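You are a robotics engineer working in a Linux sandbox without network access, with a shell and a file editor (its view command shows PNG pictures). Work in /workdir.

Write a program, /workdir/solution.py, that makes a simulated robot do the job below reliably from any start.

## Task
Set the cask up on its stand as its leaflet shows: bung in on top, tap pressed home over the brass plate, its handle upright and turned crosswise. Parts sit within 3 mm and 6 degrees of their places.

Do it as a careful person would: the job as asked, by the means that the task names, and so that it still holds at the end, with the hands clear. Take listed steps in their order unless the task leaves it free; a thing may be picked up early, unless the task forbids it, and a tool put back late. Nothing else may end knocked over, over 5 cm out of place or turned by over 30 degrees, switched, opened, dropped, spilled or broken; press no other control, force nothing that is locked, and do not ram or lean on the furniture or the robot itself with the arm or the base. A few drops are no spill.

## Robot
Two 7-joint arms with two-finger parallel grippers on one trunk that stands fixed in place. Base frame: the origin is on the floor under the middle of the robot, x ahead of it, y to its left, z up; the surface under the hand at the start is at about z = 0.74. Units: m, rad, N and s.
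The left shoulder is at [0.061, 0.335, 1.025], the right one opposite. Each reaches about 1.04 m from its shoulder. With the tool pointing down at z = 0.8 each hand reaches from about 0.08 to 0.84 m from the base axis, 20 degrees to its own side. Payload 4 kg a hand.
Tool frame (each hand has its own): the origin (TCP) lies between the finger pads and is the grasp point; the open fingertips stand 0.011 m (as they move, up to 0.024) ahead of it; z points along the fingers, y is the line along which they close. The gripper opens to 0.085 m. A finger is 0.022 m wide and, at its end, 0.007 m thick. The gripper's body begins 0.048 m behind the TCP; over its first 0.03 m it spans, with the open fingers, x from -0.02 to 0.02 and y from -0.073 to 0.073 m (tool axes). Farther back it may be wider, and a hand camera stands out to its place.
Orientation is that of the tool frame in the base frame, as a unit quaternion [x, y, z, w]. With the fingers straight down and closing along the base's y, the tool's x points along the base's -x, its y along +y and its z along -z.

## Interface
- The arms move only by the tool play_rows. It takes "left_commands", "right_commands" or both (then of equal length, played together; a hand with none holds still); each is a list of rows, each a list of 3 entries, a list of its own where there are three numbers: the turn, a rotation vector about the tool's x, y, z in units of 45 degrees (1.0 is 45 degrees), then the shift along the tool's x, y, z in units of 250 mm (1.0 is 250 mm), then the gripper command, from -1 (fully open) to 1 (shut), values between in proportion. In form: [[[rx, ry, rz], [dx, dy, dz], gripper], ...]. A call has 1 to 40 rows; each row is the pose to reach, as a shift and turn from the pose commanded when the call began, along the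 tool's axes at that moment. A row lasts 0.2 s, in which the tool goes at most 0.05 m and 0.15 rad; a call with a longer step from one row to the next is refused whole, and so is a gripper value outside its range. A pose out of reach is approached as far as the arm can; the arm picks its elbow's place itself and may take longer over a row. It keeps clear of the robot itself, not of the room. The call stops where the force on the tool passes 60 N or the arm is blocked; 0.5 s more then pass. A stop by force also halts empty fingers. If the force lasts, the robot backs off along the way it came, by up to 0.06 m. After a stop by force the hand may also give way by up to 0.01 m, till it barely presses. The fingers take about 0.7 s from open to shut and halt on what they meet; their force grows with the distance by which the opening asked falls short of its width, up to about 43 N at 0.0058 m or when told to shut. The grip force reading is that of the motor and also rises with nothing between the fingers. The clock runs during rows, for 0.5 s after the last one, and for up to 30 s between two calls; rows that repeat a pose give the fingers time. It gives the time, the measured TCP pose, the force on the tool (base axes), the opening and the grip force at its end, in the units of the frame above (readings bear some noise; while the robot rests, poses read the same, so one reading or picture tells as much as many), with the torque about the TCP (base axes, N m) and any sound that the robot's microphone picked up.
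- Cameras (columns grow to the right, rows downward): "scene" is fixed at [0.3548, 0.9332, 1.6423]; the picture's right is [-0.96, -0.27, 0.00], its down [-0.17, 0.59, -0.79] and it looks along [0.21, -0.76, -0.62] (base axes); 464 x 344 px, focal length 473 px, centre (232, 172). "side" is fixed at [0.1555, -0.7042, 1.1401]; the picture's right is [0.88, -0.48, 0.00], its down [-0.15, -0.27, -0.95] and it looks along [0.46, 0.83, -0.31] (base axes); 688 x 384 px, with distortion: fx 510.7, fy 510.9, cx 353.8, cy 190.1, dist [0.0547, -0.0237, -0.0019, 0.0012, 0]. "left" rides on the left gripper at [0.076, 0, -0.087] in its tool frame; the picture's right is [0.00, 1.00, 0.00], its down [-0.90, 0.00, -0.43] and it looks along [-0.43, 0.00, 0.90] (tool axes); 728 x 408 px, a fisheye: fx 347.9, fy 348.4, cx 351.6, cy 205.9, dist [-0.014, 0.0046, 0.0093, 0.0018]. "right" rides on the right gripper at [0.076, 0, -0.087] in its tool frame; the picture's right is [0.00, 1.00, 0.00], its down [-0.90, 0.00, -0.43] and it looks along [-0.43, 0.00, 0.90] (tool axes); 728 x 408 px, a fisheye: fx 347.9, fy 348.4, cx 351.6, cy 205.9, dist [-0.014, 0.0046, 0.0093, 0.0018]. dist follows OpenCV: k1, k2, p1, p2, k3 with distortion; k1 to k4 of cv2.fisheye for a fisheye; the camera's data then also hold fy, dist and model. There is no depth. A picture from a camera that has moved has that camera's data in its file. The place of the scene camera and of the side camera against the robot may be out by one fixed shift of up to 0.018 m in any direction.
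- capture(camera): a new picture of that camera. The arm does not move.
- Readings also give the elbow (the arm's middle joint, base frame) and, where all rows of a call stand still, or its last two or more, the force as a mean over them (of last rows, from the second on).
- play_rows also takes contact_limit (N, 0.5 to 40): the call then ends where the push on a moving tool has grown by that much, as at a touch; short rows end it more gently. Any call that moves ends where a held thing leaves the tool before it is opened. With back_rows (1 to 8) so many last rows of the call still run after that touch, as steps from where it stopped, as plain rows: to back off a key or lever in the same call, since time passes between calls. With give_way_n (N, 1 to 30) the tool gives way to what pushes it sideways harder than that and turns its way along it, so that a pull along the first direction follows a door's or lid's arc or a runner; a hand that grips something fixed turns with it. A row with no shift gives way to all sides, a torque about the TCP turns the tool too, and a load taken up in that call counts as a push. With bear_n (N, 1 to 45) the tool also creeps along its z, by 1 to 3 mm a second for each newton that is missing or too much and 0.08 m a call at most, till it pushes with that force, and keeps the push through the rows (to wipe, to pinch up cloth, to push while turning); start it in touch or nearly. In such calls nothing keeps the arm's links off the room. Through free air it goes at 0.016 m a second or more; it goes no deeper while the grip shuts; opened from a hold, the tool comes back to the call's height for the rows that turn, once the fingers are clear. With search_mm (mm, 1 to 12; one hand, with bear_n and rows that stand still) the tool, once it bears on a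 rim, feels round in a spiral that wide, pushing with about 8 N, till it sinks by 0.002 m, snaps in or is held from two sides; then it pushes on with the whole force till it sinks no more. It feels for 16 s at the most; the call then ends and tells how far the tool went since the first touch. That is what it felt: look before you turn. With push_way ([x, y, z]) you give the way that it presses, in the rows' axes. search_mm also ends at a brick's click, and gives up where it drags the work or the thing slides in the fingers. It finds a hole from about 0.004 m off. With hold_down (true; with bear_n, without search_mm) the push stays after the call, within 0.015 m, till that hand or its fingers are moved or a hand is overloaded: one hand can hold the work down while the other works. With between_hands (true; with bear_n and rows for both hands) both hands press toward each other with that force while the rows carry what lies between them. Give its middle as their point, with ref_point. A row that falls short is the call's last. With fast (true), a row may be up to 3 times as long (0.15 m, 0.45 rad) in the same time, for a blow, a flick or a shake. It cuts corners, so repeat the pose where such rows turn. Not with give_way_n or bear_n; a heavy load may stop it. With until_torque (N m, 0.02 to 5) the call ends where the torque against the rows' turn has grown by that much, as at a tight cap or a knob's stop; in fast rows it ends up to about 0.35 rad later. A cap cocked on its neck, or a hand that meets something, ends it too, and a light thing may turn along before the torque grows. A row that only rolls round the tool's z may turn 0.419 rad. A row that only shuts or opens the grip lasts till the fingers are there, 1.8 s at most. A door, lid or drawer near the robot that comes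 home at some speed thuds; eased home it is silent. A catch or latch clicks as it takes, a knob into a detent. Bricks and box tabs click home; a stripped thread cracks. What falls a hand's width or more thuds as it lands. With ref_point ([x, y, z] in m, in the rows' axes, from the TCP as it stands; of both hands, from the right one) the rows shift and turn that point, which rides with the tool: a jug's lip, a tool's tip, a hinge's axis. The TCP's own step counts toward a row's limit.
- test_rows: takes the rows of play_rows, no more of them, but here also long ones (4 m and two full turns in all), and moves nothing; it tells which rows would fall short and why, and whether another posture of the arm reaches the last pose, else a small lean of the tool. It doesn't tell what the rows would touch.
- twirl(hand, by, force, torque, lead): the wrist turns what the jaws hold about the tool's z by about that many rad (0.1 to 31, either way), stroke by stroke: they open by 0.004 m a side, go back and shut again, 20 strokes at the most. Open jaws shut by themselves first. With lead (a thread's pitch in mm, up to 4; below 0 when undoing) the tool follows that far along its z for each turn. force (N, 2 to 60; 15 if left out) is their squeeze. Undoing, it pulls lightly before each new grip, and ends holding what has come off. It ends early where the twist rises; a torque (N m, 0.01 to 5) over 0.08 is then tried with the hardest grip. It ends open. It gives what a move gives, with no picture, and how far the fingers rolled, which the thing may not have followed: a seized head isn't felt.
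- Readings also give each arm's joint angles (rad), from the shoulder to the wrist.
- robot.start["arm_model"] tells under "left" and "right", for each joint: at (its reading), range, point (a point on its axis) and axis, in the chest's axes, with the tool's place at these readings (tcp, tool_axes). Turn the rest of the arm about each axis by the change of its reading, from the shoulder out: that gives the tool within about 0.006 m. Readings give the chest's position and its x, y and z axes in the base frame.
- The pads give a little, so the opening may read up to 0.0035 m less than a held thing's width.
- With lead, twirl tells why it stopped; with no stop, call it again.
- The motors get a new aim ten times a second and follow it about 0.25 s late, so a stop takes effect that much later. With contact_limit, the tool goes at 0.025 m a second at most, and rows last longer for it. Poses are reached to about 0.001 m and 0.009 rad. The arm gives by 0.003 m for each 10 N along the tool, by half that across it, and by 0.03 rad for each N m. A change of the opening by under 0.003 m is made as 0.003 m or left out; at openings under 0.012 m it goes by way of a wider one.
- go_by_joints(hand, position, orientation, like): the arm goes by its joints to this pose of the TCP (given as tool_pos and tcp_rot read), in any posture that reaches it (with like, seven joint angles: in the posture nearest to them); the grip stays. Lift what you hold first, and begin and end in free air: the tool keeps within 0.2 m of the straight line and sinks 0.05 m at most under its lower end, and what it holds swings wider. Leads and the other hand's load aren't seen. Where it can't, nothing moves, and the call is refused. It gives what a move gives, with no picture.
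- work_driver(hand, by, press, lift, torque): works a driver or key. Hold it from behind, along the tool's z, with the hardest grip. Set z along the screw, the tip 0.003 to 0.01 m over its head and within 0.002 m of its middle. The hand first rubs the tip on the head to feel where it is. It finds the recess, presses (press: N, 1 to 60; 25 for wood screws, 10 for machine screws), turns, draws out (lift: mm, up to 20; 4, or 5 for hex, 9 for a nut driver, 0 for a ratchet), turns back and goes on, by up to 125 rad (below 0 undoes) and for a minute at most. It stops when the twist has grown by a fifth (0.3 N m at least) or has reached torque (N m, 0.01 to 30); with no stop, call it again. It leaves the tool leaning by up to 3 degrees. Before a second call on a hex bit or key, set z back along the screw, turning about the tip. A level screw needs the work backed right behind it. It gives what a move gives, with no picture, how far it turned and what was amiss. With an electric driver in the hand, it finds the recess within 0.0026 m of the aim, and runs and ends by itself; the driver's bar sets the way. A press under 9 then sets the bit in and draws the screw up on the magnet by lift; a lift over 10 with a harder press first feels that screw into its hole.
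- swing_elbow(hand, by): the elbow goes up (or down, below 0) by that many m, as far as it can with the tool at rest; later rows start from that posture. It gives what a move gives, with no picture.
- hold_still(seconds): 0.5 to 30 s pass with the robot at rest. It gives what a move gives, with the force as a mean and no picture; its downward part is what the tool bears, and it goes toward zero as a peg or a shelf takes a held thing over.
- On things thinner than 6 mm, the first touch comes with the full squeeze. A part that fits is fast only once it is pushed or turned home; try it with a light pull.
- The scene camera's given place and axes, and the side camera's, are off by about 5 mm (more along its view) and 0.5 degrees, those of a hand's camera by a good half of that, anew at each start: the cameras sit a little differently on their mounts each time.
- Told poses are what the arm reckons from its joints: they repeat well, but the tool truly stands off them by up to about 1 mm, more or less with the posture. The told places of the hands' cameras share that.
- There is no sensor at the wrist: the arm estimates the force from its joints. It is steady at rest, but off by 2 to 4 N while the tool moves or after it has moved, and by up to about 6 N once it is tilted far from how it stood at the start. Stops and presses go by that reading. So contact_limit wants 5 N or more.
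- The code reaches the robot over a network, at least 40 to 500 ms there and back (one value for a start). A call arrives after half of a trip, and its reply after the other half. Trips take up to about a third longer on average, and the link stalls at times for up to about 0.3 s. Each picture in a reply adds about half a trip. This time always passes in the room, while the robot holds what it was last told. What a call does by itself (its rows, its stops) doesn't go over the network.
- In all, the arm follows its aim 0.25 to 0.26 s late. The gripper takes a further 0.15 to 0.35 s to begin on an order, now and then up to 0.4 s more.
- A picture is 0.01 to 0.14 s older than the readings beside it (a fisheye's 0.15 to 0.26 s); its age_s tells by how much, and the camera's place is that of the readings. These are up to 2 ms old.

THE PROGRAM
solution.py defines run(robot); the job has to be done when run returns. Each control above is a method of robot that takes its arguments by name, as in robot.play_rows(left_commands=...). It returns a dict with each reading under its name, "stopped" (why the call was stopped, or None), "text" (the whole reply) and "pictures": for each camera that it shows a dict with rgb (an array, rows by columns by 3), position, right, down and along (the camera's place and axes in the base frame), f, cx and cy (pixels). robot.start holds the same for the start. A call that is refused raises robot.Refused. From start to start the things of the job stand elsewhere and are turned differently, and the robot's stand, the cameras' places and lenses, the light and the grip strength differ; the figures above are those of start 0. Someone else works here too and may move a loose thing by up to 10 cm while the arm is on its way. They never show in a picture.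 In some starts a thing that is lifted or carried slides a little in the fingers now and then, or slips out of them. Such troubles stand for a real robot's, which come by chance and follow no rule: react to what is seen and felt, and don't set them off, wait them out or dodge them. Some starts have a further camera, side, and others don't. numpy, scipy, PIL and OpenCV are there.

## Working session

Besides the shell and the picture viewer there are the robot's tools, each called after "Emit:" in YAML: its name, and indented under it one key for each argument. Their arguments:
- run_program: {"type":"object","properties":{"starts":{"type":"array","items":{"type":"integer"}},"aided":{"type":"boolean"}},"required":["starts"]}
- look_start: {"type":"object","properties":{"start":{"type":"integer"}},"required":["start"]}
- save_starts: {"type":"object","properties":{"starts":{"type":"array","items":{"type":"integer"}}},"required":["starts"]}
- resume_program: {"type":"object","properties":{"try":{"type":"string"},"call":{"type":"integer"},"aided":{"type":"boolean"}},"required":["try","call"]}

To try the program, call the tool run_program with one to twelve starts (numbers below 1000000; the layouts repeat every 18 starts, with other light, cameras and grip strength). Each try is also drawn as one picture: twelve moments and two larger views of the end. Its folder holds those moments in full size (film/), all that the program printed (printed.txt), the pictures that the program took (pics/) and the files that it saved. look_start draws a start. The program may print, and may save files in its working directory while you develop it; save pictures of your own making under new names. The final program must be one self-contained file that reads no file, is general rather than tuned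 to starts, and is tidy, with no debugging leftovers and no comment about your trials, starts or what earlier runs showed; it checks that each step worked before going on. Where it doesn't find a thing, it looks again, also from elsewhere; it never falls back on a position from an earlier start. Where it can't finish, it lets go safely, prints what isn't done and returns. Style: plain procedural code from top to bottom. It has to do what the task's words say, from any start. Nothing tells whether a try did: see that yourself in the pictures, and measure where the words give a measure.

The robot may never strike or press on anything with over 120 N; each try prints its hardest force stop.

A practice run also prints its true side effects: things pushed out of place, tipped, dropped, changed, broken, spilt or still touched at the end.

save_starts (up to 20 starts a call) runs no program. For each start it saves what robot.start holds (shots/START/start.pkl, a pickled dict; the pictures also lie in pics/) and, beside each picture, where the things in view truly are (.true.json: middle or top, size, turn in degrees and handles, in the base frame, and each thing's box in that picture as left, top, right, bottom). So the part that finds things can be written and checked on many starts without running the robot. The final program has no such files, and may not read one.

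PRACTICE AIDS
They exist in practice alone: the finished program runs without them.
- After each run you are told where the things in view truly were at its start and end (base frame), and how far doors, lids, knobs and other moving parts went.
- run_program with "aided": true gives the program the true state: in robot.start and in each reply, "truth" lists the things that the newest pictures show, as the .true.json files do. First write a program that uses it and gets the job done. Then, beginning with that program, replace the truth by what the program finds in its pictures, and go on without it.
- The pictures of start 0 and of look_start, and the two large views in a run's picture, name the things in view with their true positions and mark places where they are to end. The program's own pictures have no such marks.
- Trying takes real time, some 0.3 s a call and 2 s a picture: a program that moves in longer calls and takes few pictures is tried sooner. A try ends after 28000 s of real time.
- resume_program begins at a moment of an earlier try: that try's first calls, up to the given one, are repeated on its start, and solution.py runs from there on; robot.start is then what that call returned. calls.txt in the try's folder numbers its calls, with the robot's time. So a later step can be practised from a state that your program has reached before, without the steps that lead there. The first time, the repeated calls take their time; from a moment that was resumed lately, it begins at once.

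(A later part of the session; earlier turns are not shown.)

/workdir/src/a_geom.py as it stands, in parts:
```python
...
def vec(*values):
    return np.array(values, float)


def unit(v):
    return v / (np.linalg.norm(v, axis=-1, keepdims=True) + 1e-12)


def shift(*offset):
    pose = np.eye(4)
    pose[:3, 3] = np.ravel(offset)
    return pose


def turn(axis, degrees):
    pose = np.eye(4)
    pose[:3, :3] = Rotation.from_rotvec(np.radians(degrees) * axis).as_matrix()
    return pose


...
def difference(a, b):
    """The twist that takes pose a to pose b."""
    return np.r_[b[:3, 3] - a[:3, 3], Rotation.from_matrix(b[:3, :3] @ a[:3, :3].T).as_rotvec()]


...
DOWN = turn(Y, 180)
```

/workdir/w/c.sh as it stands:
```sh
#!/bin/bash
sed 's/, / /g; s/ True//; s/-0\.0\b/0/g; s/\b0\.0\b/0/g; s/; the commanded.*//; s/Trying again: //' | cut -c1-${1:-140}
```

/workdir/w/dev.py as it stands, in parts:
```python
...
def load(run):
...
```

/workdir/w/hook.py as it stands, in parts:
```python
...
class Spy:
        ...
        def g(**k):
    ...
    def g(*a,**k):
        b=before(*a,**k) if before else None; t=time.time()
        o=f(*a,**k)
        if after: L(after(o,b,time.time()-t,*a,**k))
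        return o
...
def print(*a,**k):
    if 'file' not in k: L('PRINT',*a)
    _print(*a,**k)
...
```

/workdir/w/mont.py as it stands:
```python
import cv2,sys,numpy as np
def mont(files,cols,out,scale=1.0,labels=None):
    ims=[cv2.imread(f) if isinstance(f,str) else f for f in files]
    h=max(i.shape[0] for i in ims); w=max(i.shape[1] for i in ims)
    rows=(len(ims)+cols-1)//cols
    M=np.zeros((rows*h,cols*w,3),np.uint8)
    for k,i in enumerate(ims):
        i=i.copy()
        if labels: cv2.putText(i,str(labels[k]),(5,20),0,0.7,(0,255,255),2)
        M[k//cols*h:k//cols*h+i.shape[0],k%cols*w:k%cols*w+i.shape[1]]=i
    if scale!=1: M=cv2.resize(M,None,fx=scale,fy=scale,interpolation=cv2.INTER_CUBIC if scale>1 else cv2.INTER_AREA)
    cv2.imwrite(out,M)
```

```bash
cd /workdir; python3 - <<'E'
import pickle,glob
for i in range(18):
    try: s=pickle.load(open('shots/%d/start.pkl'%i,'rb'))
    except Exception as e: continue
    print(i,*['%s %s e%s'%(h[0],[round(x,1) for x in s[h+'_joint angles']],[round(x,2) for x in s[h+'_elbow']][1:]) for h in('left','right')],sep=' | ')
E
cat w/kin.py | head -60; grep -h elbow runs/029_start{5,11,4}/log.txt | w/c.sh 150 | head -20
```

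```text
0 | l [0.1, 0.4, -0.6, 1.5, 0.2, 1.3, 2.5] e[0.32, 1.42] | r [-0.5, 0.4, -1.2, 1.6, 0.4, 1.5, 2.4] e[-0.42, 1.42]
1 | l [-0.1, 0.4, -0.5, 1.5, 0.2, 1.3, 2.8] e[0.35, 1.42] | r [-0.5, 0.5, -1.1, 1.5, 0.5, 1.5, 2.5] e[-0.43, 1.39]
2 | l [-0.0, 0.4, -0.4, 1.4, 0.1, 1.4, 2.8] e[0.34, 1.42] | r [-0.2, 0.6, -0.9, 1.4, 0.4, 1.3, 2.5] e[-0.39, 1.39]
3 | l [-0.2, 0.4, -0.6, 1.5, 0.2, 1.3, 2.7] e[0.36, 1.41] | r [-0.3, 0.3, -0.9, 1.6, 0.2, 1.4, 2.6] e[-0.37, 1.43]
4 | l [0.3, 0.4, -0.5, 1.4, 0.2, 1.3, 2.4] e[0.29, 1.41] | r [-0.5, 0.6, -1.1, 1.6, 0.6, 1.3, 2.4] e[-0.45, 1.38]
5 | l [-0.1, 0.5, -0.7, 1.5, 0.3, 1.3, 2.5] e[0.36, 1.39] | r [-0.2, 0.3, -0.8, 1.5, 0.2, 1.4, 2.5] e[-0.36, 1.43]
6 | l [0.1, 0.3, -0.5, 1.5, 0.2, 1.4, 2.5] e[0.33, 1.42] | r [-0.8, 0.7, -1.5, 1.6, 0.7, 1.5, 2.4] e[-0.51, 1.36]
7 | l [-0.3, 0.5, -0.9, 1.5, 0.4, 1.3, 2.5] e[0.4, 1.39] | r [-0.3, 0.6, -0.9, 1.5, 0.5, 1.3, 2.5] e[-0.4, 1.38]
8 | l [-0.2, 0.4, -0.7, 1.4, 0.3, 1.4, 2.7] e[0.37, 1.41] | r [-0.0, 0.6, -0.7, 1.4, 0.4, 1.3, 2.5] e[-0.34, 1.38]
9 | l [0.1, 0.6, -0.6, 1.3, 0.3, 1.4, 2.5] e[0.32, 1.38] | r [-0.5, 0.6, -1.0, 1.5, 0.5, 1.3, 2.6] e[-0.45, 1.38]
10 | l [-0.6, 0.4, -1.1, 1.5, 0.4, 1.4, 2.6] e[0.44, 1.41] | r [0.1, 0.4, -0.6, 1.4, 0.2, 1.4, 2.4] e[-0.32, 1.42]
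11 | l [-0.0, 0.6, -0.7, 1.3, 0.4, 1.4, 2.5] e[0.34, 1.38] | r [-0.5, 0.7, -1.1, 1.4, 0.6, 1.4, 2.6] e[-0.47, 1.35]
12 | l [2.4, -0.8, 1.4, 1.6, 0.8, 1.7, 2.2] e[0.52, 1.32] | r [-0.1, 0.5, -0.7, 1.3, 0.3, 1.4, 2.5] e[-0.35, 1.39]
13 | l [0.1, 0.2, -0.4, 1.5, 0.1, 1.4, 2.7] e[0.33, 1.44] | r [0.0, 0.4, -0.7, 1.5, 0.2, 1.4, 2.5] e[-0.33, 1.42]
14 | l [0.6, 0.6, 1.1, 1.5, -0.5, 1.4, -2.7] e[0.19, 1.37] | r [0.1, 0.6, -0.6, 1.3, 0.3, 1.3, 2.5] e[-0.32, 1.38]
15 | l [-0.1, 0.6, -0.7, 1.3, 0.4, 1.4, 2.5] e[0.35, 1.38] | r [-0.7, 0.6, -1.5, 1.5, 0.6, 1.5, 2.4] e[-0.5, 1.37]
16 | l [-0.2, 0.3, -0.5, 1.5, 0.2, 1.3, 2.8] e[0.36, 1.42] | r [0.1, 0.3, -0.6, 1.4, 0.2, 1.5, 2.5] e[-0.33, 1.43]
17 | l [0.6, 0.6, 1.2, 1.5, -0.5, 1.4, -2.6] e[0.2, 1.38] | r [0.3, 0.4, -0.4, 1.3, 0.1, 1.4, 2.5] e[-0.29, 1.41]
import numpy as np, pickle
from scipy.spatial.transform import Rotation as Rot
A=np.array
M=pickle.load(open('/workdir/shots/7/start.pkl','rb'))['arm_model']
CH=A([0,0,1.0248])
def fk(h,q):
    m=M[h]; R=np.eye(3); t=np.zeros(3); P=[];Z=[]
    for i in range(7):
        p=R@A(m['point'][i])+t; a=R@A(m['axis'][i]); a/=np.linalg.norm(a)
        P.append(p+CH); Z.append(a)
        Q=Rot.from_rotvec(a*(q[i]-m['at'][i])).as_matrix()
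        R=Q@R; t=Q@(t-p)+p
    return R@A(m['tcp'])+t+CH,R@A(m['tool_axes']).T,A(P),A(Z)
def tau(h,q,F,at=None):
    p,R,P,Z=fk(h,q)
    if at is None: at=p
    return A([Z[i]@np.cross(at-P[i],F) for i in range(7)])
292   elbow left [0.4311 0.4989 1.1301] -> [0.3832 0.4001 1.285] q [-0.192 0.913 -0.621 1.213 -0.159 1.133 3.032]
344   elbow left [0.4279 0.5041 1.131] -> [0.3801 0.406 1.2869] q [-0.213 0.906 -0.651 1.243 -0.141 1.105 3.026]
348   elbow right [0.354 -0.501 1.272] -> [0.324 -0.4609 1.325] q [-0.431 0.789 -1.136 2.218 -0.03 0.145 2.745]
273   elbow left [0.415 0.4799 1.1929] -> [0.3578 0.3652 1.32] q [-0.094 0.801 -0.534 1.407 -0.298 0.998 3.063]
393   elbow left [0.4001 0.3841 1.2669] -> [0.3291 0.2648 1.342] q [0.257 0.719 -0.182 1.283 -0.281 1.148 2.882]
396   elbow right [0.2592 -0.4459 1.3768] -> [0.2279 -0.4081 1.403] q [-0.389 0.469 -1.052 2.306 -0.421 0.278 2.981]
418   elbow left [0.4551 0.424 1.1359] -> [0.453 0.4101 1.153] q [-0.183 1.272 -0.873 0.724 -0.059 1.316 3.06]
469   elbow left [0.4509 0.4301 1.145] -> [0.4498 0.425 1.152] q [-0.218 1.276 -0.96 0.782 0.028 1.271 3.026]
474   elbow right [0.3701 -0.5731 1.1731] -> [0.3269 -0.496 1.304] q [-0.527 0.857 -1.052 1.967 -0.11 0.424 2.997]
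```

```bash
cd /workdir; cat > w/t16.py <<'E'
exec(open('/workdir/w/dev.py').read())
class R: start=pickle.load(open('/workdir/shots/7/start.pkl','rb'))
robot=R
CH=vec(0,0,1.0248)
def fk(hand,q):
    m=robot.start['arm_model'][hand]; Rm=np.eye(3); t=np.zeros(3); P=[];A=[]
    for i in range(7):
        p=Rm@vec(*m['point'][i])+t; a=Rm@unit(vec(*m['axis'][i])); P.append(p+CH); A.append(a)
        Q=cv2.Rodrigues(a*(q[i]-m['at'][i]))[0]; Rm=Q@Rm; t=Q@(t-p)+p
    T=np.eye(4); T[:3,:3]=Rm@np.array(m['tool_axes']).T; T[:3,3]=Rm@vec(*m['tcp'])+t+CH
    return T,np.array(P),np.array(A)
LO,HI=np.array(robot.start['arm_model']['left']['range']).T
def ik(hand,T,q,n=40):
    for _ in range(n):
        C,P,A=fk(hand,q); e=difference(C,T); J=np.c_[np.cross(A,C[:3,3]-P),A].T
        if np.abs(e).max()<3e-4: return q
        d=J.T@np.linalg.solve(J@J.T+1e-4*np.eye(6),e); q=q+d*min(1,0.3/np.abs(d).max())
    return None
def sweep(hand,T,d,q0):
    q=ik(hand,T,q0)
    if q is None: return []
    out=[]
    for s in(1,-1):
        p=q; last=None
        for _ in range(30):
            C,P,A=fk(hand,p); u=np.cross(A,C[:3,3]-P)@d; g=np.cross(A,(C[:3,3]+P[5])/2-P)@(-12*Z)
            cap=min((9-np.sign(u[i])*g[i])/(abs(u[i])+1e-4) for i in(4,5))
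            if ((p>LO+0.1)&(p<HI-0.1)).all() and p[3]>0.3 and P[3,2]>0.98 and p[1]>0 and abs(p[4])<2: out.append((cap,P[3,2],p))
            n=np.linalg.svd(np.c_[np.cross(A,C[:3,3]-P),A].T)[2][-1]
            n=n*np.sign(n@last) if last is not None else n*s
            last=n; p=ik(hand,T,p+0.12*n,5)
            if p is None: break
    return out
Q0=vec(0,0.6,-0.7,1.3,0.3,1.3,2.5)
def table(hand,x0,poses,d):
    for label,pose,q7 in poses:
        row=[]
        for bx,by in((0.409,0),(0.459,-0.05),(0.459,0.1),(0.509,0),(0.559,0),(0.559,0.05),(0.559,0.15)):
            o=sweep(hand,shift(bx+x0,by,0.848)@pose,d,np.r_[Q0[:6],q7])
            if not o: row.append('   -   '); continue
            b=max(o,key=lambda a:a[0]); top=max(o,key=lambda a:a[1])
            row.append('%2d/%2d%s'%(min(99,b[0]),min(99,top[0]),'%+d'%round((b[1]-top[1])*10)))
        print(label,' '.join(row),flush=True)
if __name__=='__main__':
    P=[]
    for flip in(0,1):
        for lean in (8,):
            for tilt in(0,35,55,70,85):
                P.append(('flip%d lean%d tilt%2d'%(flip,lean,tilt),turn(X,-tilt)@turn(Y,lean)@DOWN@shift(-0.011,0,-0.014)@turn(Z,180*flip),2.5-np.pi*flip))
    table('left',0.105,P,X)
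    P=[('push flip%d tilt%2d'%(flip,tilt),turn(X,tilt)@DOWN@shift(0.011,0,-0.008)@turn(Z,180*flip),2.5-np.pi*flip) for flip in(0,1) for tilt in(15,30,45,60)]
    table('right',-0.0775,P,-X)
E
time python3 w/t16.py
```

```text
flip0 lean8 tilt 0 41/32+0 40/34+0 40/30+0 40/32-1    -       -    36/29-1
flip0 lean8 tilt35 45/30-1 44/30-1 41/30-1 41/30-1 40/30-2 40/30-2 37/29-2
flip0 lean8 tilt55 46/30-1 44/30-1 37/30-1 37/30-1 34/30-1 33/30-1 31/30+0
flip0 lean8 tilt70 32/31+0 31/31+0    -       -       -       -       -   
flip0 lean8 tilt85    -       -       -       -       -       -       -   
flip1 lean8 tilt 0 41/32+0 40/34+0 40/30+0 40/32-1    -       -    36/29-1
flip1 lean8 tilt35 45/28-2 44/28-1 41/29-2 41/28-2 40/28-2 40/28-2 37/28-2
flip1 lean8 tilt55 46/35-3 44/31-3 39/34-1 37/30-2 34/29-2 33/29-2 31/30-2
flip1 lean8 tilt70 42/38+0 38/37+0 40/40+0 35/34+0 31/30+0 31/31+0 32/31+0
flip1 lean8 tilt85 43/34-1 42/37+0 40/37+0 38/38+0 33/33+0 33/33+0 32/32+0
push flip0 tilt15 69/30+0 59/29+0 56/33+0 55/29+0 49/29+0 50/30+0 47/34+0
push flip0 tilt30 99/29+0 81/29-1 94/29+0 67/29-1 56/29-1 58/29-1 59/29-1
push flip0 tilt45 99/43+0 99/28-1 99/54-1 87/28-1 64/28-1 72/28-1 83/28-1
push flip0 tilt60    -    99/28-1 74/33-1 88/28-1 57/28-2 72/28-1 99/28+0
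push flip1 tilt15 69/30+0 59/29+0 56/33+0 55/29+0 49/29+0 50/30+0 47/34+0
push flip1 tilt30 99/37+0 81/37-1 94/30+0 67/32-1 56/31-1 58/30-1 59/28-1
push flip1 tilt45 99/43+0 99/41-1 99/54-1 87/45-2 64/49-2 72/45-2 83/38-1
push flip1 tilt60 62/28-1 99/33-1 74/33-1 99/33-1 62/33+0 72/34-3 99/38-2
real	0m6.618s
user	0m6.600s
sys	0m0.077s
```

```bash
cd /workdir; wc -l src/*.py; cat src/a_geom.py src/b_shapes.py
```

```text
   98 src/a_geom.py
  230 src/b_shapes.py
  153 src/c_vision.py
  202 src/d_search.py
  162 src/e_motion.py
   92 src/f_room.py
  109 src/g_find.py
  236 src/h_grasp.py
  320 src/i_fit.py
  148 src/j_cask.py
  107 src/k_main.py
 1857 total
"""Sets the counter cask up as its leaflet shows: cradles, cask, tap, handle, bung.

Every part is found in the hand cameras' pictures by fitting its outline. Poses are 4 x 4
matrices in the base frame; a part's own frame has its origin in the middle of its box and
its axes as they lie in the finished assembly (x from the tap toward the far head, z up).
"""
from functools import cache
import heapq
from itertools import product

import cv2
import numpy as np
from scipy.linalg import block_diag
from scipy.spatial.transform import Rotation

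X, Y, Z = np.eye(3)
TABLE = 0.74
WIDE = 0.085
SIDE = {'right': -1, 'left': 1}

robot = None    # the robot's interface
now = {}        # its latest readings
aim = {}        # the pose last asked of each hand
asked = {}      # the opening last asked of each gripper
bias = {}       # the shift that makes each arm's readings agree with the right arm's
mount = {}      # the correction of each hand camera's told place
world = {}      # the pose of every part found so far
held = {}       # hand -> (part, the part's pose in the tool frame, its width between the pads)
done = {}       # the parts that are in place, each with its pose on what bears it
snapped = set()  # the parts that were heard to snap home
doubted = set()  # the parts that have to be looked for again
setbacks = []   # for each trouble, the step that was due
chance = np.random.default_rng(0)


# ---------------------------------------------------------------- poses

def vec(*values):
    return np.array(values, float)


def unit(v):
    return v / (np.linalg.norm(v, axis=-1, keepdims=True) + 1e-12)


def shift(*offset):
    pose = np.eye(4)
    pose[:3, 3] = np.ravel(offset)
    return pose


def turn(axis, degrees):
    pose = np.eye(4)
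    pose[:3, :3] = Rotation.from_rotvec(np.radians(degrees) * axis).as_matrix()
    return pose


def inverse(pose):
    return np.linalg.inv(pose)


def apply(pose, points):
    return points @ pose[:3, :3].T + pose[:3, 3]


def placed(pose, position):
    """The same orientation at another position."""
    pose = pose.copy()
    pose[:3, 3] = position
    return pose


def nudged(pose, twist):
    """The pose shifted by twist[:3] and turned about its origin by twist[3:] (base axes)."""
    pose = pose.copy()
    pose[:3, :3] = Rotation.from_rotvec(twist[3:]).as_matrix() @ pose[:3, :3]
    pose[:3, 3] += twist[:3]
    return pose


def difference(a, b):
    """The twist that takes pose a to pose b."""
    return np.r_[b[:3, 3] - a[:3, 3], Rotation.from_matrix(b[:3, :3] @ a[:3, :3].T).as_rotvec()]


def apart(a, b):
    """How far two poses are apart, in m and degrees."""
    twist = difference(a, b)
    return np.linalg.norm(twist[:3]), np.degrees(np.linalg.norm(twist[3:]))


def heading(pose):
    return np.degrees(np.arctan2(pose[1, 0], pose[0, 0]))


DOWN = turn(Y, 180)


# ---------------------------------------------------------------- the parts' shapes

SLOTS = (0.07, -0.01)
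# the leaflet's steps: each part, what it goes into and its place there
STEPS = {
    'first cradle': ('plinth', shift(SLOTS[0], 0, 0.027)),
    'second cradle': ('plinth', shift(SLOTS[1], 0, 0.027)),
    'cask': ('plinth', shift(0.03, 0, 0.089)),
    'tap': ('cask', shift(-0.0785, 0, 0)),
    'handle': ('tap', shift(-0.0092, 0, 0.004)),
    'bung': ('cask', shift(0, 0, 0.054)),
}
# which way a part goes in, and how far
ENTRY = {'cradle': (-Z, 0.013), 'tap': (X, 0.019), 'handle': (-Z, 0.032), 'bung': (-Z, 0.015)}
PRESSED = ('tap', 'bung')
# the turns that leave a part looking the same
TWINS = {'cradle': [np.eye(4), turn(Z, 180)], 'cask': [np.eye(4)], 'tap': [np.eye(4), turn(X, 180)],
         'handle': [np.eye(4), turn(Z, 180)], 'bung': [turn(Z, a) for a in range(0, 360, 45)]}
ARC_RADIUS, ARC_MIDDLE = 0.054, 0.0617
# the holders and rails that are fixed on the board: middle and half sizes
FIXTURES = ([((-0.085, -0.23, 0.016), (0.013, 0.013, 0.011)), ((-0.085, -0.3, 0.01), (0.018, 0.018, 0.005))]
            + [((x, -0.2, 0.009), (0.0035, 0.025, 0.004)) for x in (0.0197, 0.0403, 0.0947, 0.1153)]
            + [((0, y, 0.008), (0.045, 0.004, 0.003)) for y in (0.19, 0.25)])


def belly(x):
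    """The cask's radius along its axis."""
    return 0.055 - 0.0088 * (x / 0.075) ** 2


def straight(a, b, face1, face2, step, rounding=0.0):
    """Samples of an edge as rows: point, tangent, the two faces' normals, rounding."""
    count = max(2, int(np.linalg.norm(b - a) / step))
    points = a + np.outer((np.arange(count) + 0.7) / (count + 0.4), b - a)
    return np.c_[points, np.tile(np.r_[unit(b - a), face1, face2, rounding], (count, 1))]


def circle(middle, axis, radius, step, face1, face2=None, rounding=0.0):
    """Samples of a round edge. A face is given as (outward, along the axis)."""
    count = max(16, int(2 * np.pi * radius / step))
    angle = np.arange(count)[:, None] * 2 * np.pi / count
    out = np.cos(angle) * Y + np.sin(angle) * np.cross(axis, Y)
    faces = [unit(f[0] * out + f[1] * axis) for f in (face1, face2 or face1)]
    return np.c_[middle + radius * out, np.cross(axis, out), faces[0], faces[1], np.full(count, rounding)]


def box(middle, half, step, rounding=0.0):
    half, edges = vec(*half) - rounding, []
    for along, first, second in ((X, Y, Z), (Y, Z, X), (Z, X, Y)):
        for a in (first, -first):
            for b in (second, -second):
                corner = middle + (a + b) * half
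                edges.append(straight(corner - along * half, corner + along * half, a, b, step, rounding))
    return edges


def plinth_edges():
    edges = box(vec(0, 0, 0), (0.105, 0.07, 0.009), 0.008)
    edges.append(circle(vec(-0.076, 0, 0.0096), Z, 0.022, 0.004, (0, 1)))
    for x in SLOTS:
        corners = [vec(x + a * 0.0064, b * 0.0504, 0.009) for a, b in ((-1, -1), (1, -1), (1, 1), (-1, 1))]
        edges += [straight(corners[i - 1], corners[i], Z, Z, 0.004) for i in range(4)]
    return edges


def cradle_edges():
    horn = np.arccos((ARC_MIDDLE - 0.031) / ARC_RADIUS)
    arc = [(ARC_RADIUS * np.sin(a), ARC_MIDDLE - ARC_RADIUS * np.cos(a)) for a in np.linspace(horn, -horn, 13)]
    profile = [vec(0, y, z) for y, z in [(-0.05, -0.031), (0.05, -0.031), (0.05, 0.031)] + arc + [(-0.05, 0.031)]]
    faces = [unit(np.cross(profile[i] - profile[i - 1], X)) for i in range(len(profile))]
    edges = []
    for i, corner in enumerate(profile):
        edges += [straight(profile[i - 1] + 0.006 * s, corner + 0.006 * s, faces[i], s, 0.004) for s in (X, -X)]
        following = faces[(i + 1) % len(faces)]
        if faces[i] @ following < 0.9:
            edges.append(straight(corner - 0.006 * X, corner + 0.006 * X, faces[i], following, 0.003))
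    return edges


def cask_edges():
    edges = []
    for s in (1, -1):
        for x in (0.024, 0.034, 0.062, 0.074):
            edges.append(circle(s * x * X, X, belly(x), 0.006, (1, s * 3.1 * x)))
        edges.append(circle(s * 0.0745 * X, X, 0.0455, 0.006, (1, s * 0.2), (0, s), 0.0005))
        edges.append(circle(s * 0.075 * X, X, 0.0398, 0.008, (0, s)))
    hole = circle(vec(0, 0, 0), Z, 0.0103, 0.0012, (0, 1))
    hole[:, 2] = np.sqrt(belly(hole[:, 0]) ** 2 - hole[:, 1] ** 2) - 0.0002
    return edges + [hole, circle(-0.0684 * X, X, 0.007, 0.0012, (0, -1))]


def tap_edges():
    return box(vec(-0.0095, 0, 0), (0.0195, 0.011, 0.011), 0.003) + [
        circle(vec(-0.0092, 0, s * 0.011), Z, 0.0052, 0.0015, (0, s)) for s in (1, -1)] + [
        circle(0.027 * X, X, 0.0051, 0.003, (1, 0), (0, 1), 0.0015)]


def handle_edges():
    return box(vec(0, 0, 0.0162), (0.0063, 0.0177, 0.0087), 0.002, 0.002) + [
        circle(-0.0222 * Z, Z, 0.0027, 0.002, (1, 0), (0, -1), 0.002)]


def bung_edges():
    return [circle(0.0128 * Z, Z, 0.014, 0.002, (1, 0), (0, 1), 0.002),
            circle(-0.0002 * Z, Z, 0.014, 0.002, (1, 0), (0, -1), 0.002),
            circle(-0.012 * Z, Z, 0.008, 0.002, (1, 0), (0, -1), 0.002)]


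def board_edges():
    return [e for e in box(vec(0, 0, 0), (0.1643, 0.3843, 0.005), 0.015) if e[:, 2].min() > 0]


def leaflet_edges():
    corners = [vec(x, y, z) for x, y, z in ((0, -0.21, 0), (0, 0.21, 0), (0.1345, 0.21, 0.265), (0.1345, -0.21, 0.265))]
    return [straight(corners[i - 1], corners[i], Z, Z, 0.012) for i in range(4)]


def round_side(axis, stations, radius):
    """The side of a turned piece: its axis, stations along it, and the radius and slope at each."""
    radius = np.broadcast_to(radius, stations.shape)
    return axis, stations, radius, np.gradient(radius, stations)


STAVES = np.linspace(-0.072, 0.072, 25)
SHAPES = {
    'board': (board_edges(), []),
    'leaflet': (leaflet_edges(), []),
    'plinth': (plinth_edges(), []),
    'cradle': (cradle_edges(), []),
    'cask': (cask_edges(), [round_side(X, STAVES, belly(STAVES))]),
    'tap': (tap_edges(), [round_side(X, np.linspace(0.012, 0.026, 6), 0.0066)]),
    'handle': (handle_edges(), [round_side(Z, np.linspace(-0.021, 0.005, 14), 0.0047)]),
    'bung': (bung_edges(), [round_side(Z, np.linspace(0.001, 0.012, 6), 0.016),
                            round_side(Z, np.linspace(-0.011, -0.004, 4), 0.01)]),
}
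EDGES = {name: np.vstack(shape[0]) for name, shape in SHAPES.items()}
SIZE = {name: np.linalg.norm(edges[:, :3], axis=1).max() for name, edges in EDGES.items()}


def kind(name):
    return name.split()[-1]


def due():
    """The first step that is still to do."""
    return next((name for name in STEPS if name not in done), 'last check')


def box_distance(points, middle, half):
    q = np.abs(points - middle) - half
    return np.linalg.norm(np.maximum(q, 0), axis=-1) + np.minimum(q.max(-1), 0)


def rod_distance(points, axis, start, end, radius):
    along = points @ axis
    across = np.linalg.norm(points - along[..., None] * axis, axis=-1)
    return box_distance(np.stack([along, across], -1), ((start + end) / 2, 0), ((end - start) / 2, radius))


def distance(name, points):
    """The signed distance from points in a part's own frame to its surface."""
    name = kind(name)
    if name == 'board':
        solids = FIXTURES + [((0, 0, 0), (0.1643, 0.3843, 0.005))]
        return np.min([box_distance(points, *solid) for solid in solids], 0)
    if name == 'leaflet':
        return np.maximum(box_distance(points, (0.1, 0, 0.13), (0.1, 0.21, 0.135)), points @ vec(-0.892, 0, 0.453))
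    if name == 'plinth':
        return box_distance(points, 0, (0.105, 0.07, 0.009))
    if name == 'cradle':
        hollow = ARC_RADIUS - np.hypot(points[..., 1], points[..., 2] - ARC_MIDDLE)
        return np.maximum(box_distance(points, 0, (0.006, 0.05, 0.031)), hollow)
    if name == 'cask':
        length, across = np.abs(points[..., 0]), np.hypot(points[..., 1], points[..., 2])
        solid = np.maximum(length - 0.075, across - belly(np.minimum(length, 0.075)))
        return np.maximum(solid, np.minimum(length - 0.0684, 0.0398 - across))
    if name == 'tap':
        return np.minimum(box_distance(points, (-0.0095, 0, 0), (0.0195, 0.011, 0.011)),
                          rod_distance(points, X, 0, 0.027, 0.0051) - 0.0015)
    if name == 'handle':
        return np.minimum(box_distance(points, (0, 0, 0.0162), (0.0043, 0.0157, 0.0067)) - 0.002,
                          rod_distance(points, Z, -0.0222, 0.01, 0.0027) - 0.002)
    return np.minimum(rod_distance(points, Z, -0.0002, 0.0128, 0.014) - 0.002,
                      rod_distance(points, Z, -0.012, 0, 0.008) - 0.002)


def outline(name, eye):
    """The edges of a part that show from eye (in its own frame): points and tangents."""
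    edges = EDGES[kind(name)]
    sight = unit(eye - edges[:, :3])
    first, second = (sight * edges[:, 6:9]).sum(1), (sight * edges[:, 9:12]).sum(1)
    rounded = edges[:, 12] > 0
    shows = np.where(rounded, first * second < 0, np.maximum(first, second) > 0.12)
    edges, sight = edges[shows], sight[shows]
    out = unit(np.cross(edges[:, 3:6], sight))
    out *= np.sign((out * (edges[:, 6:9] + edges[:, 9:12])).sum(1, keepdims=True))
    points, tangents = [edges[:, :3] + edges[:, 12:] * out], [edges[:, 3:6]]
    for axis, stations, radius, slope in SHAPES[kind(name)][1]:
        radial = eye - (eye @ axis) * axis
        cosine = (radius + slope * (eye @ axis - stations)) / (np.linalg.norm(radial) + 1e-9)
        grazes = np.abs(cosine) < 0.95
        for side in (1, -1):
            out = (np.outer(cosine[grazes], unit(radial))
                   + np.outer(side * np.sqrt(1 - cosine[grazes] ** 2), np.cross(axis, unit(radial))))
            points.append(np.outer(stations[grazes], axis) + radius[grazes, None] * out)
            tangents.append(unit(np.cross(out - np.outer(slope[grazes], axis), eye - points[-1])))
    points, tangents = np.vstack(points), np.vstack(tangents)
    rays = points[:, None] + unit(eye - points)[:, None] * np.geomspace(0.001, 0.08, 14)[:, None]
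    free = distance(name, rays).min(1) > -0.0003
    return points[free], tangents[free]


def finger_reach(opening):
    """How far the fingertips stand ahead of the TCP."""
    return np.sqrt(0.0565 ** 2 - (opening / 2 - 0.005) ** 2) - 0.0315


def hand_boxes(opening):
    """Boxes (middle, half sizes) round a gripper, its wrist and its camera, in the tool frame."""
    tip, inner = finger_reach(opening), opening / 2
    boxes = [((0, 0, -0.064), (0.02, max(0.064, inner + 0.031), 0.016)),
             ((0, 0, -0.15), (0.047, 0.047, 0.072)),
             ((0.083, 0, -0.101), (0.024, 0.022, 0.024)),
             ((0.06, 0, -0.17), (0.035, 0.046, 0.025))]
    for s in (1, -1):
        boxes += [((0, s * (inner + 0.004), tip - 0.019), (0.011, 0.004, 0.019)),
                  ((0, s * (inner + 0.011), tip - 0.026), (0.008, 0.004, 0.014)),
                  ((0, s * (inner + 0.011), tip - 0.054), (0.019, 0.012, 0.016)),
                  ((0, s * (inner + 0.028), tip - 0.06), (0.014, 0.008, 0.012))]
    return boxes
```

```bash
cd /workdir; cat src/e_motion.py src/f_room.py
```

```text
# ---------------------------------------------------------------- moving

class Trouble(Exception):
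    """A step did not go as it should."""


def note(reply):
    """Takes over a reply's readings; held parts ride with their hand."""
    now.update(reply)
    if 'tap' in world and 'snap' in reply['text']:
        snapped.add('tap')
    for hand, (name, grasp, _) in held.items():
        world[name] = tool(hand) @ grasp


def tool(hand):
    pose = shift(bias[hand] + now[hand + '_tool_pos'])
    pose[:3, :3] = Rotation.from_quat(now[hand + '_tcp_rot']).as_matrix()
    return pose


def force(hand):
    return vec(*now[hand + '_wrist_force'])


def width(hand):
    return now[hand + '_width']


def wrist_angles(hand, pose):
    """A tool pose's yaw, counted within the range of that wrist, and its lean (a rotation vector)."""
    quaternion = Rotation.from_matrix((pose @ DOWN)[:3, :3]).as_quat()
    middle = 115 * SIDE[hand]
    yaw = (np.degrees(2 * np.arctan2(quaternion[2], quaternion[3])) - middle + 180) % 360 + middle - 180
    return yaw, Rotation.from_matrix((pose @ DOWN @ turn(Z, -yaw))[:3, :3]).as_rotvec()


def between(hand, a, b, share):
    (yaw_a, lean_a), (yaw_b, lean_b) = wrist_angles(hand, a), wrist_angles(hand, b)
    upright = placed(turn(Z, yaw_a + share * (yaw_b - yaw_a)) @ DOWN, a[:3, 3])
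    return nudged(upright, np.r_[share * (b[:3, 3] - a[:3, 3]), lean_a + share * (lean_b - lean_a)])


def stretch(hand, a, b, pace):
    """How many rows it takes from a to b, at pace m a row."""
    (yaw_a, lean_a), (yaw_b, lean_b) = wrist_angles(hand, a), wrist_angles(hand, b)
    angle = np.radians(abs(yaw_b - yaw_a)) + np.linalg.norm(lean_b - lean_a)
    return int(np.ceil(max(apart(a, b)[0] / pace, angle / min(0.14, 7 * pace)) - 1e-6))


def as_rows(start, poses, opening):
    twists = [difference(np.eye(4), inverse(start) @ pose) for pose in poses]
    jaws = float(np.clip(1 - 2 * opening / WIDE, -1, 1))
    return [[(t[3:] / (np.pi / 4)).tolist(), (t[:3] / 0.25).tolist(), jaws] for t in twists]


def drive(ways, pace=0.04, rest=0):
    """Takes each hand's aim through its list of poses, both in step. Returns whether nothing stopped it."""
    rows = {hand: [] for hand in ways}
    for leg in range(max(map(len, ways.values()))):
        ends = {hand: (([aim[hand]] + way)[leg], way[leg]) for hand, way in ways.items()}
        count = max(stretch(hand, a, b, pace) for hand, (a, b) in ends.items())
        for hand, (a, b) in ends.items():
            rows[hand] += [between(hand, a, b, (k + 1) / count) for k in range(count)]
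    rows = {hand: poses + ways[hand][-1:] * max(rest, not poses) for hand, poses in rows.items()}
    for first in range(0, max(map(len, rows.values())), 40):
        note(robot.play_rows(**{hand + '_commands': as_rows(aim[hand], poses[first:first + 40], asked[hand])
                                for hand, poses in rows.items()}))
        if now['stopped']:
            aim.update({hand: tool(hand) for hand in SIDE})
            return False
        aim.update({hand: poses[first:first + 40][-1] for hand, poses in rows.items()})
    return True


def move(hand, *poses, pace=0.04, rest=0):
    """Moves a hand through free air and checks that it arrives."""
    if not drive({hand: list(poses)}, pace, rest):
        raise Trouble('the %s arm was stopped: %s' % (hand, now['stopped']))
    off, angle = apart(tool(hand), poses[-1])
    if off > 0.006 or angle > 4:
        aim[hand] = tool(hand)
        raise Trouble('the %s hand did not reach its pose' % hand)


def settle(hand, pose, within=0.0003, tries=4):
    """Corrects a hand's aim till the hand is measured at the pose."""
    for _ in range(tries):
        off, angle = apart(tool(hand), pose)
        if off < within and angle < 600 * within:
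            break
        if not drive({hand: [nudged(aim[hand], difference(tool(hand), pose))]}, pace=0.005):
            raise Trouble('the %s arm was stopped: %s' % (hand, now['stopped']))


def jaws(hand, opening):
    asked[hand] = opening
    drive({hand: [aim[hand]]}, rest=4)


def reachable(hand, poses):
    """Whether the arm can follow these poses from where it is."""
    rows = []
    for a, b in zip([aim[hand]] + poses, poses):
        count = 1 + stretch(hand, a, b, 0.1) // 10
        rows += [between(hand, a, b, (k + 1) / count) for k in range(count)]
    try:
        reply = robot.test_rows(**{hand + '_commands': as_rows(aim[hand], rows, asked[hand])})
    except robot.Refused:
        return False
    return 'fall short' not in reply['text']


def look(hand):
    note(robot.hold_still(seconds=0.5))
    picture = robot.capture(camera=hand)['pictures'][hand]
    return make_view(hand, picture, {h: (shift(-bias[h]) @ tool(h), width(h)) for h in SIDE})


def viewpoint(target, yaw, lean, away):
    """The tool pose from which its camera sees the target in the upper middle of the picture."""
    pose = turn(Z, yaw) @ turn(Y, -lean) @ DOWN
    return placed(pose, target - apply(pose, vec(0.076, 0, -0.087) + away * vec(-0.33, 0, 0.944)))


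def arm_axes(hand, angles):
    """For these joint angles: a point on each joint's axis, the axes, and the TCP (about the chest)."""
    model, pose, points, axes = robot.start['arm_model'][hand], np.eye(4), [], []
    for point, axis, change in zip(np.array(model['point']), unit(np.array(model['axis'])), angles - model['at']):
        points.append(apply(pose, point))
        axes.append(pose[:3, :3] @ axis)
        pose = pose @ shift(point) @ turn(axis, np.degrees(change)) @ shift(-point)
    return np.array(points), np.array(axes), apply(pose, vec(*model['tcp']))


def brace(hand, push):
    """Swings the elbow to where the wrist's two weak joints share that push on the fingers best."""
    start, options = vec(*now[hand + '_joint angles']), []
    low, high = np.array(robot.start['arm_model'][hand]['range']).T
    for sense in (1, -1):
        angles = start
        for _ in range(80):
            points, axes, tcp = arm_axes(hand, angles)
            speeds = np.cross(axes, tcp - points)
            torques = speeds @ push + np.cross(axes, (tcp + points[5]) / 2 - points) @ (-12 * Z)
            rise = points[3, 2] - arm_axes(hand, start)[0][3, 2]
            options.append((max(7.5, *np.abs(torques[4:6])) + 3 * abs(rise), rise))
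            swing = np.linalg.svd(np.c_[speeds, axes].T)[2][-1]
            rate = swing[:3] @ np.cross(axes[:3], points[3] - points[:3])[:, 2]
            angles = angles + 0.02 * sense * np.sign(rate) * swing
            if abs(rate) < 0.02 or points[3, 2] < -0.05 or (angles < low + 0.1).any() or (angles > high - 0.1).any():
                break
    rise = min(options)[1]
    if abs(rise) > 0.015:
        note(robot.swing_elbow(hand=hand, by=float(rise)))


def raise_elbow(hand):
    """Swings the elbow back up, where the arm has the most freedom."""
    note(robot.swing_elbow(hand=hand, by=0.4))


# ---------------------------------------------------------------- keeping clear

@cache
def hand_points(millimetres):
    """Points on the surface of a hand with that opening."""
    points = []
    for middle, half in hand_boxes(millimetres / 1000):
        step = 0.005 if max(half) < 0.02 else 0.016
        lattice = np.stack(np.meshgrid(*[np.linspace(-1, 1, 2 + int(2 * h / step)) for h in half]), -1).reshape(-1, 3)
        points.append(middle + lattice[np.abs(lattice).max(1) > 0.999] * half)
    return np.vstack(points)


def gaps(pose, opening, ignore=(), load=None):
    """The room between a hand at this pose (with a load: its name and grasp) and each thing."""
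    points = hand_points(round(opening * 1000))
    if load:
        points = np.vstack([points, apply(load[1], EDGES[kind(load[0])][:, :3])])
    points = apply(pose, points)
    room = {'table': points[:, 2].min() - TABLE}
    for name, place in world.items():
        if name not in ignore:
            near = points[points[:, 2] < 0.81] if name in ('board', 'plinth') else points
            if SIZE[kind(name)] < 0.1:
                near = points[np.linalg.norm(points - place[:3, 3], axis=1) < SIZE[kind(name)] + 0.03]
            room[name] = distance(name, apply(inverse(place), near)).min() if len(near) else 0.03
    return room


def tightness(*rooms):
    """A cost for passing close to things; infinite where the hand would touch one."""
    least = [min(room.get(name, 1) for room in rooms) for name in set().union(*rooms)]
    return np.inf if min(least) < 0.001 else sum(3 * max(0, 1 - gap / 0.007) ** 2 for gap in least)


def room_for(hand, pose):
    """The least room between a hand at this pose, with what it holds, and the things or the other hand."""
    load = held.get(hand)
    opening = width(hand) if load else max(width(hand), asked[hand])
    room = list(gaps(pose, opening, load[:1] if load else (), load).values())
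    if apart(pose, tool(other(hand)))[0] < 0.35:
        points = apply(inverse(tool(other(hand))) @ pose, hand_points(round(opening * 1000)))
        room += [box_distance(points, *solid).min() for solid in hand_boxes(width(other(hand)))]
    return min(room)


def ascent(hand, pose, height):
    """Two poses that lead from a pose up to that height: straight up, then inward where the arm is too short."""
    arm = apply(pose, -0.31 * Z) - (0.061, 0.335 * SIDE[hand], 1.025)
    reach, out, rise = max(0.72, np.linalg.norm(arm)), np.linalg.norm(arm[:2]), max(0, height - pose[2, 3])
    straight = np.clip(np.sqrt(max(0, reach ** 2 - out ** 2)) - arm[2], 0, rise)
    inward = max(0, out - np.sqrt(max(0, reach ** 2 - (arm[2] + rise) ** 2)))
    return [shift(0, 0, straight) @ pose, shift(*(-inward * unit(arm[:2])), rise) @ pose]


def route(hand, start, end):
    """The lowest way from start to end that rises, crosses clear of everything and comes down."""
    top = max(start[2, 3], end[2, 3])
    for height in np.arange(top, max(top, 1.0) + 0.01, 0.02):
        up, down = ascent(hand, start, height), ascent(hand, end, height)[::-1]
        count = 1 + stretch(hand, up[1], down[0], 0.025)
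        if all(room_for(hand, between(hand, up[1], down[0], k / count)) > 0.014 for k in range(count + 1)):
            break
    return up + down + [end]


def travel(hand, end, pace=0.04):
    """Takes a hand over the parts to a pose, by another posture of the arm if need be."""
    way = route(hand, aim[hand], end)
    if not reachable(hand, way):
        park(hand)
        way = route(hand, aim[hand], end)
        if not reachable(hand, way):
            raise Trouble('the %s hand cannot get where it is needed' % hand)
    move(hand, *way, pace=pace)


def parking(hand):
    return shift(0.4, 0.05 + 0.38 * SIDE[hand], 1.06) @ turn(Z, 70 * SIDE[hand]) @ DOWN


def park(hand):
    if apart(aim[hand], parking(hand))[0] > 0.01:
        move(hand, *route(hand, aim[hand], parking(hand)))
        if now[hand + '_elbow'][2] < 1.35:
            raise_elbow(hand)


def other(hand):
    return 'left' if hand == 'right' else 'right'
```

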